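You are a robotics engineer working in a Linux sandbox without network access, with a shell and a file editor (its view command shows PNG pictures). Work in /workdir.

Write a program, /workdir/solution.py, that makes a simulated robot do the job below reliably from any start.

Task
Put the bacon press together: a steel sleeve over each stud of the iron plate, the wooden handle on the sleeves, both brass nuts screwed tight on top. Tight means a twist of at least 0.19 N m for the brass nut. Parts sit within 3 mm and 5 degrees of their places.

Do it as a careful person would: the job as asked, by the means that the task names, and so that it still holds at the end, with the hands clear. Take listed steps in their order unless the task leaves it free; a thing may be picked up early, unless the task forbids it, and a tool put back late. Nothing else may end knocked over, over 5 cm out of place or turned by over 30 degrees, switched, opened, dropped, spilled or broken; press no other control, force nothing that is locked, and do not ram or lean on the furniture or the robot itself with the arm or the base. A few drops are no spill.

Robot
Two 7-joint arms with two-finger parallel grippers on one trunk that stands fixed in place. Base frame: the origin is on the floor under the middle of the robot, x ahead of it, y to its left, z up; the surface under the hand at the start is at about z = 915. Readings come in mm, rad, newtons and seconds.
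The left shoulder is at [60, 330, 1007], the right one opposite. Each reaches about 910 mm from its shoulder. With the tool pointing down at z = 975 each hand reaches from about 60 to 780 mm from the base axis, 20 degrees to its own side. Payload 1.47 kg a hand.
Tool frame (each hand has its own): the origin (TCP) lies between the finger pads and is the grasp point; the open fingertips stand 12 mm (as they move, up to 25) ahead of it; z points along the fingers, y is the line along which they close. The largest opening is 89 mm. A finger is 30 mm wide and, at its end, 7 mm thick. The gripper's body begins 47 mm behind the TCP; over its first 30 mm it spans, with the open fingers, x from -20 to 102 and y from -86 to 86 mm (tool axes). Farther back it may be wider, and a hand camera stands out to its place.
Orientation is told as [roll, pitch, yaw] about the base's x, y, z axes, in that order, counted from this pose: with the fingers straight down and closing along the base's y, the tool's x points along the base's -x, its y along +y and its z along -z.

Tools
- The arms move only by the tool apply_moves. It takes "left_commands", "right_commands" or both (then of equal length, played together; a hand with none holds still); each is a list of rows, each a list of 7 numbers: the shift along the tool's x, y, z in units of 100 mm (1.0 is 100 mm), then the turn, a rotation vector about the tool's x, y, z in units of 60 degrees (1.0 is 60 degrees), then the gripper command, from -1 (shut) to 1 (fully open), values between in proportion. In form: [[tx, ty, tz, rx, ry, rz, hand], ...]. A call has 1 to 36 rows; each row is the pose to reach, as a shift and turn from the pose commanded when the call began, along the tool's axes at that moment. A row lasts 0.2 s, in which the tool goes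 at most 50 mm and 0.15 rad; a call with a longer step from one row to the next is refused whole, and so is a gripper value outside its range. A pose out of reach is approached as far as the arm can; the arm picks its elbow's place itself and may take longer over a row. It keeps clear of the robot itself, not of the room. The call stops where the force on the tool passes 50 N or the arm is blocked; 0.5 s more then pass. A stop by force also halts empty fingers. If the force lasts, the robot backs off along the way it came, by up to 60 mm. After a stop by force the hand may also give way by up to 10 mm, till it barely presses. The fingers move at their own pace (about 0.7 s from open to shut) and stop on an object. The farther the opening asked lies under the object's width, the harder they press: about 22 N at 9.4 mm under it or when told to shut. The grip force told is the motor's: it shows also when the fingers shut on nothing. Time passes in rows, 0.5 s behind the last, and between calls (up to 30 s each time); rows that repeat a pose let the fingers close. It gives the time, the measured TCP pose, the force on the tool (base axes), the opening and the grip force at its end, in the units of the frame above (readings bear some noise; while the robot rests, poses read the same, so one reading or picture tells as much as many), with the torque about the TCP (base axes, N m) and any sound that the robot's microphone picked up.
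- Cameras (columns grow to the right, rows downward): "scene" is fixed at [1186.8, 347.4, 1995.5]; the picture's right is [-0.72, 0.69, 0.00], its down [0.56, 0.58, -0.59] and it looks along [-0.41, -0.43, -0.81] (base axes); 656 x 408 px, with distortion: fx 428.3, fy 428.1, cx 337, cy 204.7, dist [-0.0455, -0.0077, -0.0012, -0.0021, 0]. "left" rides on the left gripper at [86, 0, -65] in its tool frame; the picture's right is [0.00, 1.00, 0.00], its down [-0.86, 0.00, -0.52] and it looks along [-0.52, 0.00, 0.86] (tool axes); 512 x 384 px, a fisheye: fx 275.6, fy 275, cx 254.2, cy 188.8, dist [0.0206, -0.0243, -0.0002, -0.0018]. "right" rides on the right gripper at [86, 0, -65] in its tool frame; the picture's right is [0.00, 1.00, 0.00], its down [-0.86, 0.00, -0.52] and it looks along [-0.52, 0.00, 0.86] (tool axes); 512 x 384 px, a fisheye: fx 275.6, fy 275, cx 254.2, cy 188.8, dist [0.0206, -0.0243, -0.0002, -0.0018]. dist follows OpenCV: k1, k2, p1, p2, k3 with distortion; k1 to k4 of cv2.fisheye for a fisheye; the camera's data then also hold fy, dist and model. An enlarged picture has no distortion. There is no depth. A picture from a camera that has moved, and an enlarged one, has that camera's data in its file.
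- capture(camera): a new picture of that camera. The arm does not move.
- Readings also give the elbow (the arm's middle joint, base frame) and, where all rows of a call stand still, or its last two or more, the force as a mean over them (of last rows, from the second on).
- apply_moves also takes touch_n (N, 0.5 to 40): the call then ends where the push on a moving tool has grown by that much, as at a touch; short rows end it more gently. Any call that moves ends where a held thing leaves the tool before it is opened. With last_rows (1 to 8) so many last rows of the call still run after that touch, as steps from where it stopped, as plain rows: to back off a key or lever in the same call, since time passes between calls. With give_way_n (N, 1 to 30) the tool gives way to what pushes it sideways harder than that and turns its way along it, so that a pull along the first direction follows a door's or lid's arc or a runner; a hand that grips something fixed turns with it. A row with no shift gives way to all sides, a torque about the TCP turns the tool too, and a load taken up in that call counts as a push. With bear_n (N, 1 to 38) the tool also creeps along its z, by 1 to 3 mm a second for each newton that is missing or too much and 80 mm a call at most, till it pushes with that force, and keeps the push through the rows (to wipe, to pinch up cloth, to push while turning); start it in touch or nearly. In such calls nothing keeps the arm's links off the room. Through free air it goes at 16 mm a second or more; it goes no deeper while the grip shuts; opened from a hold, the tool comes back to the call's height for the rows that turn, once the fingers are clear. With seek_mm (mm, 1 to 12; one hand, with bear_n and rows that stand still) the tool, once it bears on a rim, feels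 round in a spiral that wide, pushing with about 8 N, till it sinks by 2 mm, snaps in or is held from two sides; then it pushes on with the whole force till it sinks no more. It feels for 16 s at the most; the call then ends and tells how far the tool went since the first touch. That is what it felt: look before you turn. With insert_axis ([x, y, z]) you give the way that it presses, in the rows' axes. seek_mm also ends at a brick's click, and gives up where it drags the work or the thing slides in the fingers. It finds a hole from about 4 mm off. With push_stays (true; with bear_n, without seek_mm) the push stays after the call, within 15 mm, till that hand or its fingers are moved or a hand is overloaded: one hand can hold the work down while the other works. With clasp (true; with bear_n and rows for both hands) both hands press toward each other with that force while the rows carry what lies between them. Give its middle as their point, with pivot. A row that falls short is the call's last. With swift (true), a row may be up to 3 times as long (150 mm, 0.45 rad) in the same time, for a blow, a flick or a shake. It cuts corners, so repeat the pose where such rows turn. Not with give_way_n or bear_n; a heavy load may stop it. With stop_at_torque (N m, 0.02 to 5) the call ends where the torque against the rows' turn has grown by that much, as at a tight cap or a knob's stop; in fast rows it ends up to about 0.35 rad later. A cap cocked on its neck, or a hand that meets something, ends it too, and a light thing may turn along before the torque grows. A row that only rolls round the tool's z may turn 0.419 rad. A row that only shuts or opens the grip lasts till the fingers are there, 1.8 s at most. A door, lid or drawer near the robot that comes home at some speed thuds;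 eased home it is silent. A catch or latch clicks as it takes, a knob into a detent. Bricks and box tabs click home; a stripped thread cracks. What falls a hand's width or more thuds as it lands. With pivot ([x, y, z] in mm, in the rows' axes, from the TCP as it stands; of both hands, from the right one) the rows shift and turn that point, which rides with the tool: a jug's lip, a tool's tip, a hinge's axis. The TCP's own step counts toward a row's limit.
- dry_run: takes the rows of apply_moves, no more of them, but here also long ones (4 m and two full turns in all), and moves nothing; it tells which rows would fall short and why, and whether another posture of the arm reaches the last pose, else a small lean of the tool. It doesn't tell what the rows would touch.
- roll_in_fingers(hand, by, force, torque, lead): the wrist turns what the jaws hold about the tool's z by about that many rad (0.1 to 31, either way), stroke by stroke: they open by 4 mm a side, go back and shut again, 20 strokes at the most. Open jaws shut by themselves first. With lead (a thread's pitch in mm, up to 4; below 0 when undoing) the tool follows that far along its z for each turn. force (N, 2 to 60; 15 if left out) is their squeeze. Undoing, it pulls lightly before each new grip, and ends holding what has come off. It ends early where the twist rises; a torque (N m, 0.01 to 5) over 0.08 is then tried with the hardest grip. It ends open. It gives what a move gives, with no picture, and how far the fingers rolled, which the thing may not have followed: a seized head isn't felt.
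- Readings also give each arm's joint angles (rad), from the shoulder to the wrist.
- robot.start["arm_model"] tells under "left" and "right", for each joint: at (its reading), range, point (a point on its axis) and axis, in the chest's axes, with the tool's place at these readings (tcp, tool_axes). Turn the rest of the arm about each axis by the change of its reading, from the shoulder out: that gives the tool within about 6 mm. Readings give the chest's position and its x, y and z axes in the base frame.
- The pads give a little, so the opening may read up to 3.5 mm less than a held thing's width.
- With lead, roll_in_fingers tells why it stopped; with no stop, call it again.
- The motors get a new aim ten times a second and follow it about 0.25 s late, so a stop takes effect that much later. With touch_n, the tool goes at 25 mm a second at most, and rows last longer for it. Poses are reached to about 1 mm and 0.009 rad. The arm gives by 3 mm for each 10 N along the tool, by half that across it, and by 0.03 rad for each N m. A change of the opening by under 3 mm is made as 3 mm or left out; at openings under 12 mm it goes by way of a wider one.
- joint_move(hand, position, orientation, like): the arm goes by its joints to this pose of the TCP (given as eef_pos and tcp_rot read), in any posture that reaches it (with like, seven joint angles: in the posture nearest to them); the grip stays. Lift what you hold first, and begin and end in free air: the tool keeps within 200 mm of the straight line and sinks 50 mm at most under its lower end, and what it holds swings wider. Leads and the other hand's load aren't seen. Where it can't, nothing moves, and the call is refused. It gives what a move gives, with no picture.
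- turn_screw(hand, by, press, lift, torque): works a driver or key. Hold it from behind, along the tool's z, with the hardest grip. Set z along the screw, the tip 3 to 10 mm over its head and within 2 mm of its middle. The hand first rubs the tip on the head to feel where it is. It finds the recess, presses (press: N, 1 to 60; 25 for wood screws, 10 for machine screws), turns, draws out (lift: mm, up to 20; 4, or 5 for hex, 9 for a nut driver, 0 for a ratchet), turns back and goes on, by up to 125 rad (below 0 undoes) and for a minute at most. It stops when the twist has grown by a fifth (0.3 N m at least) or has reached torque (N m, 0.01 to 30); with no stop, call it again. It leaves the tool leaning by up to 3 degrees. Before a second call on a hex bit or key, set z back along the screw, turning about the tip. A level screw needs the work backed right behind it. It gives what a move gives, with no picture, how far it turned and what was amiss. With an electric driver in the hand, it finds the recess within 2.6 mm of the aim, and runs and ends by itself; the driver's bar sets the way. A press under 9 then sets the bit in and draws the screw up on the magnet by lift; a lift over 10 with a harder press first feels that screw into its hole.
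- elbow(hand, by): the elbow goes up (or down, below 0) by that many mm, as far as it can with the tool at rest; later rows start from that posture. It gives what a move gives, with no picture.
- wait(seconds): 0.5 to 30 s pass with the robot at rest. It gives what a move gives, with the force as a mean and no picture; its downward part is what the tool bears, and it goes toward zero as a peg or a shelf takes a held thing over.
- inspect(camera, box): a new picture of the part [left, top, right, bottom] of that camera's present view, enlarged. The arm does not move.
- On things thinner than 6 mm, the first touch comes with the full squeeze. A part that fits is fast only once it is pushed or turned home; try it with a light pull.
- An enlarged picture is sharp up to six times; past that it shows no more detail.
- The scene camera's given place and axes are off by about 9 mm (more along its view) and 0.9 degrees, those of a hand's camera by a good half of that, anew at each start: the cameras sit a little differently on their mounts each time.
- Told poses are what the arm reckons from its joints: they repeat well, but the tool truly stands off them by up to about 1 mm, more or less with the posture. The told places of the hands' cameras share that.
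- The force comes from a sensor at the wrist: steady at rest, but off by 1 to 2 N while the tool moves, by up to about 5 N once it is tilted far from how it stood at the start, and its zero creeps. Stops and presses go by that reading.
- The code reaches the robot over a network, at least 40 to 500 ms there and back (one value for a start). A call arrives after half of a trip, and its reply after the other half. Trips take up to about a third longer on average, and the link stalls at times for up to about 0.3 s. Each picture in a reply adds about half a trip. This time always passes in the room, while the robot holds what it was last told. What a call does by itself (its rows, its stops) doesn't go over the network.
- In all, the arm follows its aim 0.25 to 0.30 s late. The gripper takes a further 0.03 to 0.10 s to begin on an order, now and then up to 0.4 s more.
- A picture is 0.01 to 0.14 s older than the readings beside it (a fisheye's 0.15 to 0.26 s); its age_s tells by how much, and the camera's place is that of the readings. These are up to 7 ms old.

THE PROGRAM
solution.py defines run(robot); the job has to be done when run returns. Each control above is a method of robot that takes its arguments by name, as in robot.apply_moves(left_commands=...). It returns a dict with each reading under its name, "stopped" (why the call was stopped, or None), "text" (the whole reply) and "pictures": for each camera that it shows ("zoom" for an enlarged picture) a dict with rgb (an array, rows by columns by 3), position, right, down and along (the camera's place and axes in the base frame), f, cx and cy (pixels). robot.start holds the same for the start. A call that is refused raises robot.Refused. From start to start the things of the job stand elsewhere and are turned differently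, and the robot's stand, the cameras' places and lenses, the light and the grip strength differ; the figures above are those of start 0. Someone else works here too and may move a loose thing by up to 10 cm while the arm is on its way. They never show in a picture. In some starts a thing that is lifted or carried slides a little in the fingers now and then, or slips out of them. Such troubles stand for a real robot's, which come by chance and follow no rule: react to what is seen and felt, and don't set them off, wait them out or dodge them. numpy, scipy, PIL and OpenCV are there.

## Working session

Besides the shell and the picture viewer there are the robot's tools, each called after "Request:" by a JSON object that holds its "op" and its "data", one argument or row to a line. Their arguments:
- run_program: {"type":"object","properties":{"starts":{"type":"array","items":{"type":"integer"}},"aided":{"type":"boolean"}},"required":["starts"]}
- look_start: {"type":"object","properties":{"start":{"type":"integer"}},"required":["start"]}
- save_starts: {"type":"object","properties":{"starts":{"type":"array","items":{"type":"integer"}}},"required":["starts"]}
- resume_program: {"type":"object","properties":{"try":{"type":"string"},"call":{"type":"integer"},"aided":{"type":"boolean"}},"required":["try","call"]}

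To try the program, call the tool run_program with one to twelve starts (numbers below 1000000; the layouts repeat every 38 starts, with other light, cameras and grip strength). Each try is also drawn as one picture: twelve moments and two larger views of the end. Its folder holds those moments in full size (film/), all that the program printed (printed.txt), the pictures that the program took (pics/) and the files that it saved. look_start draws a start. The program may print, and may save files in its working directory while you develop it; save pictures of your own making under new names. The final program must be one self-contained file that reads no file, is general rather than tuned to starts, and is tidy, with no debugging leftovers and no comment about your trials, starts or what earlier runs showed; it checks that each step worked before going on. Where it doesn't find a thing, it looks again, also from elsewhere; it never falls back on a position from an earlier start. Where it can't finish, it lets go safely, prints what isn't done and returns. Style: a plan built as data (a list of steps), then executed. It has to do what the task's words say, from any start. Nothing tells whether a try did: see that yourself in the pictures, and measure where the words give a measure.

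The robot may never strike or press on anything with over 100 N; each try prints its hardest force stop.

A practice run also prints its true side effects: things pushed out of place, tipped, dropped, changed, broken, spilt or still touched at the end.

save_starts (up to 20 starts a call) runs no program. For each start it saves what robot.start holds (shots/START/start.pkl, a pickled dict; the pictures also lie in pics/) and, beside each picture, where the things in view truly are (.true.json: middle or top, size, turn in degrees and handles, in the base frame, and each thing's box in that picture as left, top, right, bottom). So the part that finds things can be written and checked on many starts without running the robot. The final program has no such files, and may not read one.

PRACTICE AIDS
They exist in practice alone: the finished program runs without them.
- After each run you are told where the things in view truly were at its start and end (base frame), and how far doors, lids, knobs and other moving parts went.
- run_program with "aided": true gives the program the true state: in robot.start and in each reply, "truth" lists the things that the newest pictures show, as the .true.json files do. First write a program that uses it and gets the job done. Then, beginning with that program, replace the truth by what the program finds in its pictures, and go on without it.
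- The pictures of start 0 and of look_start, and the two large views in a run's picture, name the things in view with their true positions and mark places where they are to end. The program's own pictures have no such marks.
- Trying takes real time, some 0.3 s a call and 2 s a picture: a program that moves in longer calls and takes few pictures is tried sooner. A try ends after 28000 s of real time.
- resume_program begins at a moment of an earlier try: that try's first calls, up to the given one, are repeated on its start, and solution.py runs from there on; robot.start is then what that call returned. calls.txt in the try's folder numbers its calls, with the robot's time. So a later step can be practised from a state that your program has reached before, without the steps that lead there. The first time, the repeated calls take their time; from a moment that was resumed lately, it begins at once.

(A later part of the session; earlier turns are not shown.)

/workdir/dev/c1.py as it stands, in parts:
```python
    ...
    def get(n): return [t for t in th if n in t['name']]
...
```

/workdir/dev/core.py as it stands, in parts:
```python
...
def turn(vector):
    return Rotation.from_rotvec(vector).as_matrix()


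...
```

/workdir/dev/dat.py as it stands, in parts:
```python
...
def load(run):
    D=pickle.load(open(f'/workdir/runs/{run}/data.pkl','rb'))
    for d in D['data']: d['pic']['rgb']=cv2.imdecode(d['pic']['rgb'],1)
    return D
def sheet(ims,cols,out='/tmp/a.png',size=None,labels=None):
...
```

```bash
cd /workdir && cat dev/c1.py dev/dat.py dev/cam.py dev/montage.py
```

```text
import pickle, time
def run(robot):
    t0=time.time()
    H={s:Hand(robot,s) for s in SIDE}; data=[]; th=robot.start['truth']
    def get(n): return [t for t in th if n in t['name']]
    def save(tag,h,r,key,extra=None):
        p=dict(r['pictures'][key]); p['rgb']=cv2.imencode('.png',p['rgb'])[1]
        data.append(dict(tag=tag,side=h.side,pic=p,tcp=h.tcp,axes=h.axes,width=h.width,truth=r['truth'],extra=extra,q=h.reply[h.side+'_joint angles']))
    def cap(tag,h): save(tag,h,robot.capture(camera=h.side),h.side)
    def zoom(tag,h,X,rad):
        c=((np.asarray(X,float)-h.tcp)@h.axes-h.camera_place)@h.camera_axes
        r=np.hypot(c[0],c[1]); a=np.arctan2(r,c[2]); L=h.lens
        u,v=L['cx']+L['f']*a*c[0]/r, L['cy']+L['f']*a*c[1]/r
        s=np.clip(L['f']*rad/np.linalg.norm(c),40,170)
        u=np.clip(u,s,511-s); v=np.clip(v,s,383-s)
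        save(tag,h,robot.inspect(camera=h.side,box=[int(u-s),int(v-s),int(u+s),int(v+s)]),'zoom',np.array(X))
    def go(h,p,R,**k):
        p=np.array(p,float); h.travel(p,R,**k)
        e=np.linalg.norm(h.tcp-p); er=np.linalg.norm(Rotation.from_matrix(h.axes.T@R).as_rotvec())
        if e>4 or er>0.03 or h.reply['stopped']: print('short',h.side,p,h.tcp,round(er,3),'over',round(overstretch(h.side,p,R)),h.reply['stopped'],h.reply[h.side+'_joint angles'])
    def park(h): go(h,[330,330*h.sign,1170],tool_axes(30*h.sign))
    for h in H.values(): go(h,[390,190*h.sign,1190],tool_axes(0),opening=0)
    for h in H.values():
        cap('surveyA',h)
        go(h,[590,190*h.sign,1130],tool_axes(0,-20)); cap('surveyB',h)
        park(h)
    pl=get('plate')[0]; P=np.array(pl['centre']); a=np.radians(pl['yaw']); u=np.array([np.cos(a),np.sin(a),0]); P[2]=992
    for s,h in H.items():
        sh=np.array([60,330*h.sign,0]); d=lambda t: np.linalg.norm((np.array(t['centre'])-sh)[:2])
        t=min(get('nut') if s=='right' else get('sleeve'),key=d); T=np.array(t['centre']); T[2]=t['foot_top_z'][1]
        b=np.degrees(np.arctan2(*(T-sh)[1::-1]))
        first=True
        for hd,ln,off in [(50,0,(0,0,105)),(50,0,(40,0,200)),(110,0,(10,45,105)),(110,0,(10,-45,105)),(180,0,(0,0,105)),(180,25,(0,0,110)),(180,0,(60,0,105)),(240,0,(0,0,105))]:
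            R=tool_axes(b+hd*h.sign,ln); go(h,T-R@off,R); zoom('cal '+t['name'],h,T,28)
            if first:
                zoom('shut',h,h.tcp+h.axes@[15,0,12],25); h.move(opening=89,hold=3)
                zoom('open',h,h.tcp+h.axes@[15,0,12],75); h.move(opening=44,hold=3); zoom('half',h,h.tcp+h.axes@[15,0,12],45); first=False
        for t in get('nut')+get('sleeve')+get('handle'):
            T=np.array(t['centre']); T[2]=t['foot_top_z'][1]
            if (T[1]>0)!=(s=='left'): continue
            b=np.degrees(np.arctan2(*(T-sh)[1::-1]))
            R=tool_axes(b+180*h.sign,20 if d(t)>600 else 0)
            if 'handle' in t['name']: R=tool_axes(t['yaw']+180,15)
            go(h,T+[0,0,1040-T[2]]-R[:,2]*25+[0,0,-25],R); zoom('hover '+t['name'],h,T,85 if 'handle' in t['name'] else 30)
        S=P+44*u*-h.sign; b=np.degrees(np.arctan2(*(S-sh)[1::-1]))
        for hd,ln in [(180,20),(120,0),(60,0)]:
            R=tool_axes(b+hd*h.sign,ln); p=S-R@(20,0,50)
            if overstretch(s,p,R)>-3: continue
            go(h,p,R); zoom('stud',h,S,15)
            if ln: cap('plate',h)
        h.move(h.tcp+[-30,0,40]); park(h)
    r=robot.dry_run(right_commands=[[-5,0,0,0,0,0,1]]); print({k:v for k,v in r.items() if k!='truth'})
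    pickle.dump(dict(data=data,lens={s:{k:v for k,v in h.lens.items() if k!='rgb'} for s,h in H.items()},mount={s:(h.camera_place,h.camera_axes) for s,h in H.items()}),open('data.pkl','wb'))
    print('real',time.time()-t0)
import pickle, cv2, numpy as np
from PIL import Image, ImageDraw
def load(run):
    D=pickle.load(open(f'/workdir/runs/{run}/data.pkl','rb'))
    for d in D['data']: d['pic']['rgb']=cv2.imdecode(d['pic']['rgb'],1)
    return D
def sheet(ims,cols,out='/tmp/a.png',size=None,labels=None):
    ims=[Image.fromarray(np.ascontiguousarray(i)).convert('RGB') for i in ims]
    if size: ims=[i.resize((size,int(size*i.size[1]/i.size[0])),Image.LANCZOS) for i in ims]
    w=max(i.size[0] for i in ims); h=max(i.size[1] for i in ims)
    M=Image.new('RGB',(w*cols,h*((len(ims)+cols-1)//cols)))
    for i,im in enumerate(ims):
        if labels: ImageDraw.Draw(im).text((3,3),labels[i],fill=(255,0,255))
        M.paste(im,((i%cols)*w,(i//cols)*h))
    M.save(out)
import numpy as np, cv2, json
from PIL import Image
def load(path):
    d=json.load(open(path.replace('.png','.json'))); d['rgb']=np.array(Image.open(path).convert('RGB')); return d
def project(p,X):
    R=np.array([p['right'],p['down'],p['along']]); Y=(np.asarray(X,float)-p['position'])@R.T
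    x,y,z=Y[...,0],Y[...,1],Y[...,2]
    m=p.get('model')
    if m=='fisheye':
        r=np.hypot(x,y)+1e-9; th=np.arctan2(r,z); k=p['dist']; t2=th*th
        s=th*(1+t2*(k[0]+t2*(k[1]+t2*(k[2]+t2*k[3]))))/r; a,b=x*s,y*s
    elif m=='radial':
        a,b=x/z,y/z; k=p['dist']; r2=a*a+b*b; s=1+r2*(k[0]+r2*(k[1]+r2*k[4]))
        a,b=a*s+2*k[2]*a*b+k[3]*(r2+2*a*a), b*s+k[2]*(r2+2*b*b)+2*k[3]*a*b
    else: a,b=x/z,y/z
    return np.stack([p['cx']+p['f']*a,p['cy']+p.get('fy',p['f'])*b],-1)
def rect(p,c,z,half,res):
    g=np.arange(-half,half,res)
    X=np.stack([c[0]+g[:,None]+0*g[None],c[1]+g[None]+0*g[:,None],z+0*g[:,None]+0*g[None]],-1)
    uv=project(p,X).astype(np.float32)
    return cv2.remap(p['rgb'],uv[...,0],uv[...,1],cv2.INTER_CUBIC)
def grid(im,res,step):
    im=im.copy(); n=im.shape[0]
    for k in np.arange(-200,200,step):
        i=int(round(n/2+k/res))
        if 0<=i<n:
            im[i,::4]=(255,0,0) if k==0 else (0,160,255); im[::4,i]=(255,0,0) if k==0 else (0,160,255)
    return im
import sys
from PIL import Image, ImageDraw
out=sys.argv[1]; cols=int(sys.argv[2]); fs=sys.argv[3:]
ims=[Image.open(f).convert('RGB') for f in fs]
w=max(i.size[0] for i in ims); h=max(i.size[1] for i in ims)
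M=Image.new('RGB',(w*cols,h*((len(ims)+cols-1)//cols)))
for i,im in enumerate(ims):
    ImageDraw.Draw(im).text((3,3),fs[i].split('/')[-1],fill=(255,0,255))
    M.paste(im,((i%cols)*w,(i//cols)*h))
M.save(out)
```

```bash
cd /workdir/dev && cat > v1.py <<'E'
from dat import *
import sys
D=load('015_start0')
for i,d in enumerate(D['data']): print(i,d['tag'],d['side'],d['tcp'].round(0),round(d['pic']['f']),d['pic']['rgb'].shape)
print({k:v for k,v in D['data'][0]['pic'].items() if k!='rgb'})
print({k:v for k,v in D['data'][5]['pic'].items() if k!='rgb'})
sheet([d['pic']['rgb'] for d in D['data'][:4]],2,'/tmp/a.png')
sheet([d['pic']['rgb'] for d in D['data'][4:]],8,'/tmp/b.png',size=240,labels=[f"{i+4} {d['tag']}" for i,d in enumerate(D['data'][4:])])
E
python v1.py
```

```text
0 surveyA left [ 390.  190. 1190.] 276 (384, 512, 3)
1 surveyB left [ 590.  190. 1131.] 276 (384, 512, 3)
2 surveyA right [ 390. -190. 1190.] 276 (384, 512, 3)
3 surveyB right [ 591. -191. 1130.] 276 (384, 512, 3)
4 cal steel sleeve left [ 552.  309. 1055.] 1704 (512, 512, 3)
5 shut left [ 552.  309. 1055.] 981 (512, 512, 3)
6 open left [ 552.  308. 1055.] 284 (512, 512, 3)
7 half left [ 552.  308. 1055.] 476 (512, 512, 3)
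8 cal steel sleeve left [ 578.  339. 1151.] 1500 (512, 512, 3)
9 cal steel sleeve left [ 592.  332. 1056.] 1596 (512, 512, 3)
10 cal steel sleeve left [ 506.  305. 1056.] 1589 (512, 512, 3)
11 cal steel sleeve left [ 553.  309. 1056.] 1704 (512, 512, 3)
12 cal steel sleeve left [ 505.  311. 1051.] 1723 (512, 512, 3)
13 cal steel sleeve left [ 492.  311. 1056.] 1301 (512, 512, 3)
14 cal steel sleeve left [ 552.  309. 1056.] 1704 (512, 512, 3)
15 hover brass nut left [ 422.    0. 1041.] 1618 (512, 512, 3)
16 hover steel sleeve left [ 552.  311. 1040.] 1463 (512, 512, 3)
17 hover wooden press handle left [ 427.  193. 1039.] 526 (512, 512, 3)
18 stud left [ 516.   64. 1032.] 1734 (512, 512, 3)
19 plate left [ 516.   64. 1032.] 276 (384, 512, 3)
20 stud left [ 550.   67. 1042.] 1734 (512, 512, 3)
21 stud left [ 566.   56. 1042.] 1734 (512, 512, 3)
22 cal brass nut right [4.220e+02 1.000e+00 1.034e+03] 1683 (512, 512, 3)
23 shut right [4.220e+02 1.000e+00 1.034e+03] 984 (512, 512, 3)
24 open right [4.220e+02 1.000e+00 1.034e+03] 284 (512, 512, 3)
25 half right [4.220e+02 1.000e+00 1.034e+03] 476 (512, 512, 3)
26 cal brass nut right [ 462.   -5. 1130.] 1502 (512, 512, 3)
27 cal brass nut right [ 384.  -25. 1035.] 1587 (512, 512, 3)
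28 cal brass nut right [ 468.    9. 1035.] 1601 (512, 512, 3)
29 cal brass nut right [ 422.    2. 1035.] 1704 (512, 512, 3)
30 cal brass nut right [ 388.  -30. 1030.] 1723 (512, 512, 3)
31 cal brass nut right [ 378.  -40. 1035.] 1318 (512, 512, 3)
32 cal brass nut right [4.220e+02 1.000e+00 1.034e+03] 1683 (512, 512, 3)
33 hover brass nut right [ 558. -210. 1040.] 1618 (512, 512, 3)
34 hover steel sleeve right [ 611. -142. 1040.] 1469 (512, 512, 3)
35 stud right [ 540.  -57. 1032.] 1734 (512, 512, 3)
36 plate right [ 540.  -57. 1032.] 276 (384, 512, 3)
37 stud right [ 572.  -59. 1042.] 1734 (512, 512, 3)
38 stud right [ 588.  -49. 1042.] 1734 (512, 512, 3)
{'position': array([ 303.5,  188.3, 1254.2]), 'right': array([0.0014, 1.    , 0.0012]), 'down': array([ 0.8556, -0.0019,  0.5176]), 'along': array([ 5.176e-01,  3.000e-04, -8.556e-01]), 'f': 275.6, 'cx': 254.2, 'cy': 188.8, 'fy': 275.0, 'dist': array([ 0.0206, -0.0243, -0.0002, -0.0018]), 'model': 'fisheye', 'age_s': 0.178}
{'position': array([ 494.1,  243. , 1119.7]), 'right': array([-7.390e-01,  6.737e-01,  5.000e-04]), 'down': array([0.5782, 0.6339, 0.5137]), 'along': array([ 0.3457,  0.3799, -0.858 ]), 'f': 980.8, 'cx': 240.6, 'cy': 35.5, 'age_s': 0.201}
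```

View /tmp/a.png

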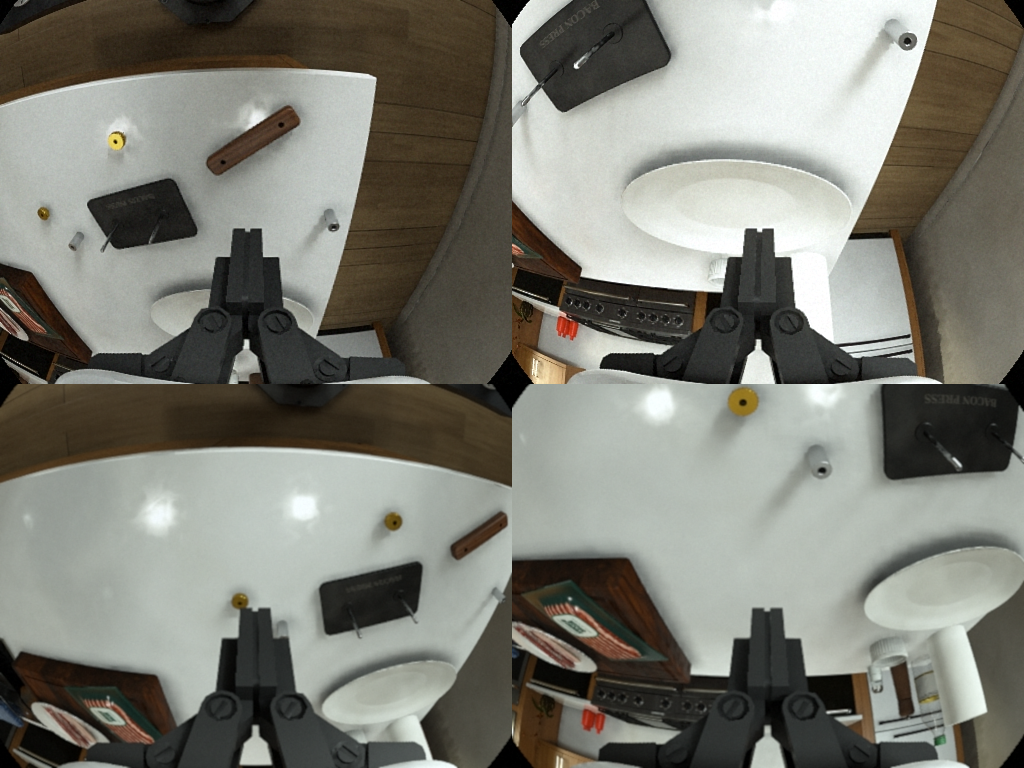

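View /tmp/b.png

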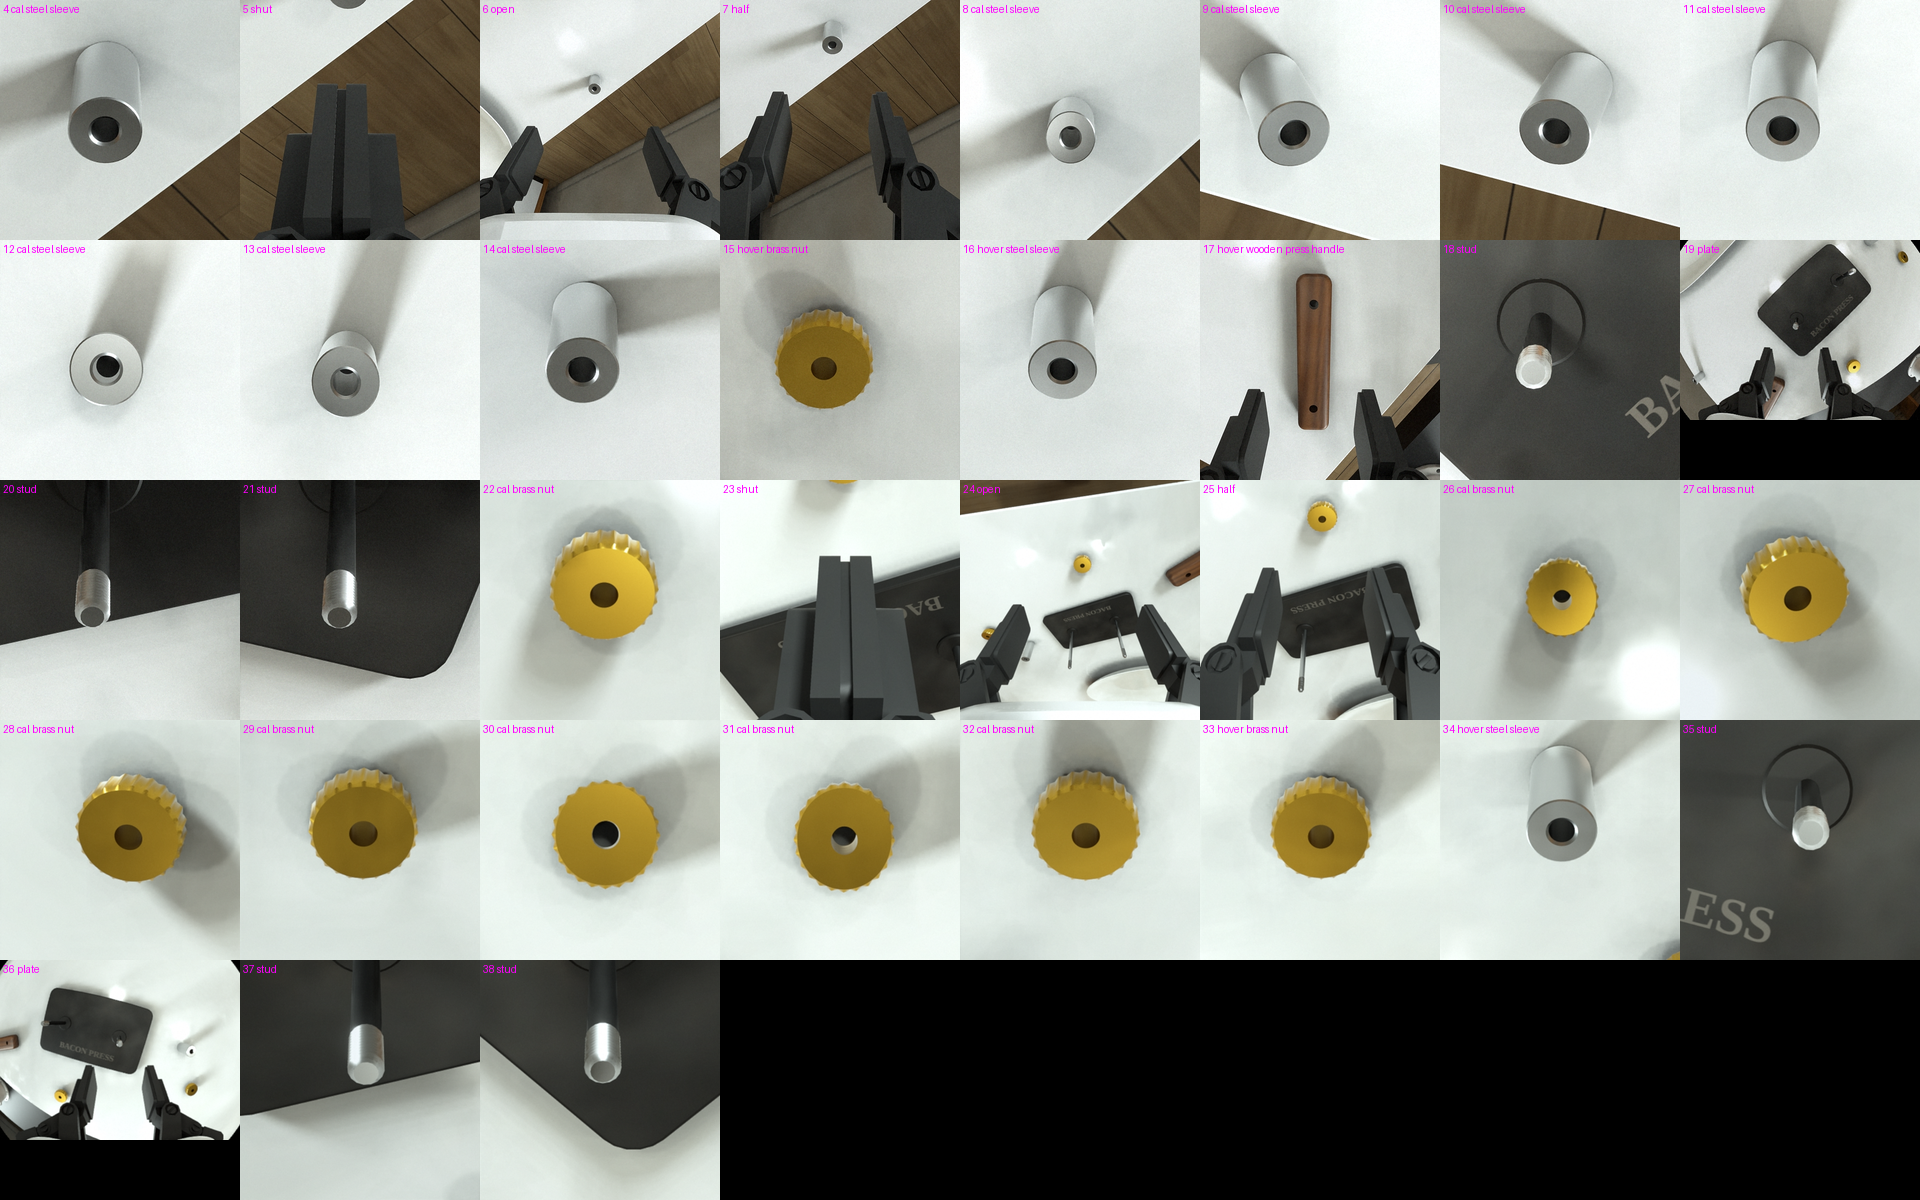

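```bash
cd /workdir/dev && cat > p1.py <<'E'
from core import *
from dat import *
from scipy.optimize import minimize
class View:
    def __init__(self, picture, fix=np.zeros(6)):
        self.picture = picture
        self.rgb = picture["rgb"]
        self.told = np.array([picture[k] for k in ("right", "down", "along")]).T
        self.place = picture["position"] + self.told @ fix[:3]
        self.axes = self.told @ turn(fix[3:])
        self.slopes = {}
    def project(self, points):
        lens = self.picture
        local = (points - self.place) @ self.axes
        flat, depth = local[..., :2], local[..., 2:]
        if lens.get("model") == "fisheye":
            off = np.linalg.norm(flat, axis=-1, keepdims=True) + 1e-9
            angle = np.arctan2(off, depth)
            flat = flat / off * angle * np.polyval(np.r_[lens["dist"][::-1], 1.0], angle ** 2)
        else:
            flat = flat / np.maximum(depth, 1e-6)
        return flat * [lens["f"], lens.get("fy", lens["f"])] + [lens["cx"], lens["cy"]]
    def sample(self, image, pixels):
        pixels = pixels.astype(np.float32)
        return cv2.remap(image, pixels[..., 0], pixels[..., 1], cv2.INTER_LINEAR)
def polar(v,c,rs,n=180):
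    a=np.linspace(0,2*np.pi,n,endpoint=False)
    P=c+np.stack([rs[:,None]*np.cos(a),rs[:,None]*np.sin(a),0*rs[:,None]*a],-1)
    return v.sample(v.rgb,v.project(P))
if __name__=='__main__':
    ims=[]
    for run in ['015_start0','015_start2','015_start4','015_start5','016_start1','016_start6','016_start7','016_start8']:
        D=load(run)
        ims+=[d['pic']['rgb'][130:420,110:400] for d in D['data'] if d['tag']=='cal steel sleeve'][::2]
        ims+=[d['pic']['rgb'][130:420,110:400] for d in D['data'] if d['tag']=='cal brass nut'][1::2]
    sheet(ims,8,'/tmp/a.png',size=230)
    ims=[]
    import glob,os
    for run in sorted(glob.glob('/workdir/runs/01[56]*')):
        D=load(os.path.basename(run))
        ims+=[d['pic']['rgb'][100:450,80:430] for d in D['data'] if d['tag']=='stud']
    sheet(ims,12,'/tmp/b.png',size=160)
E
python p1.py
```

```text
(no output)
```

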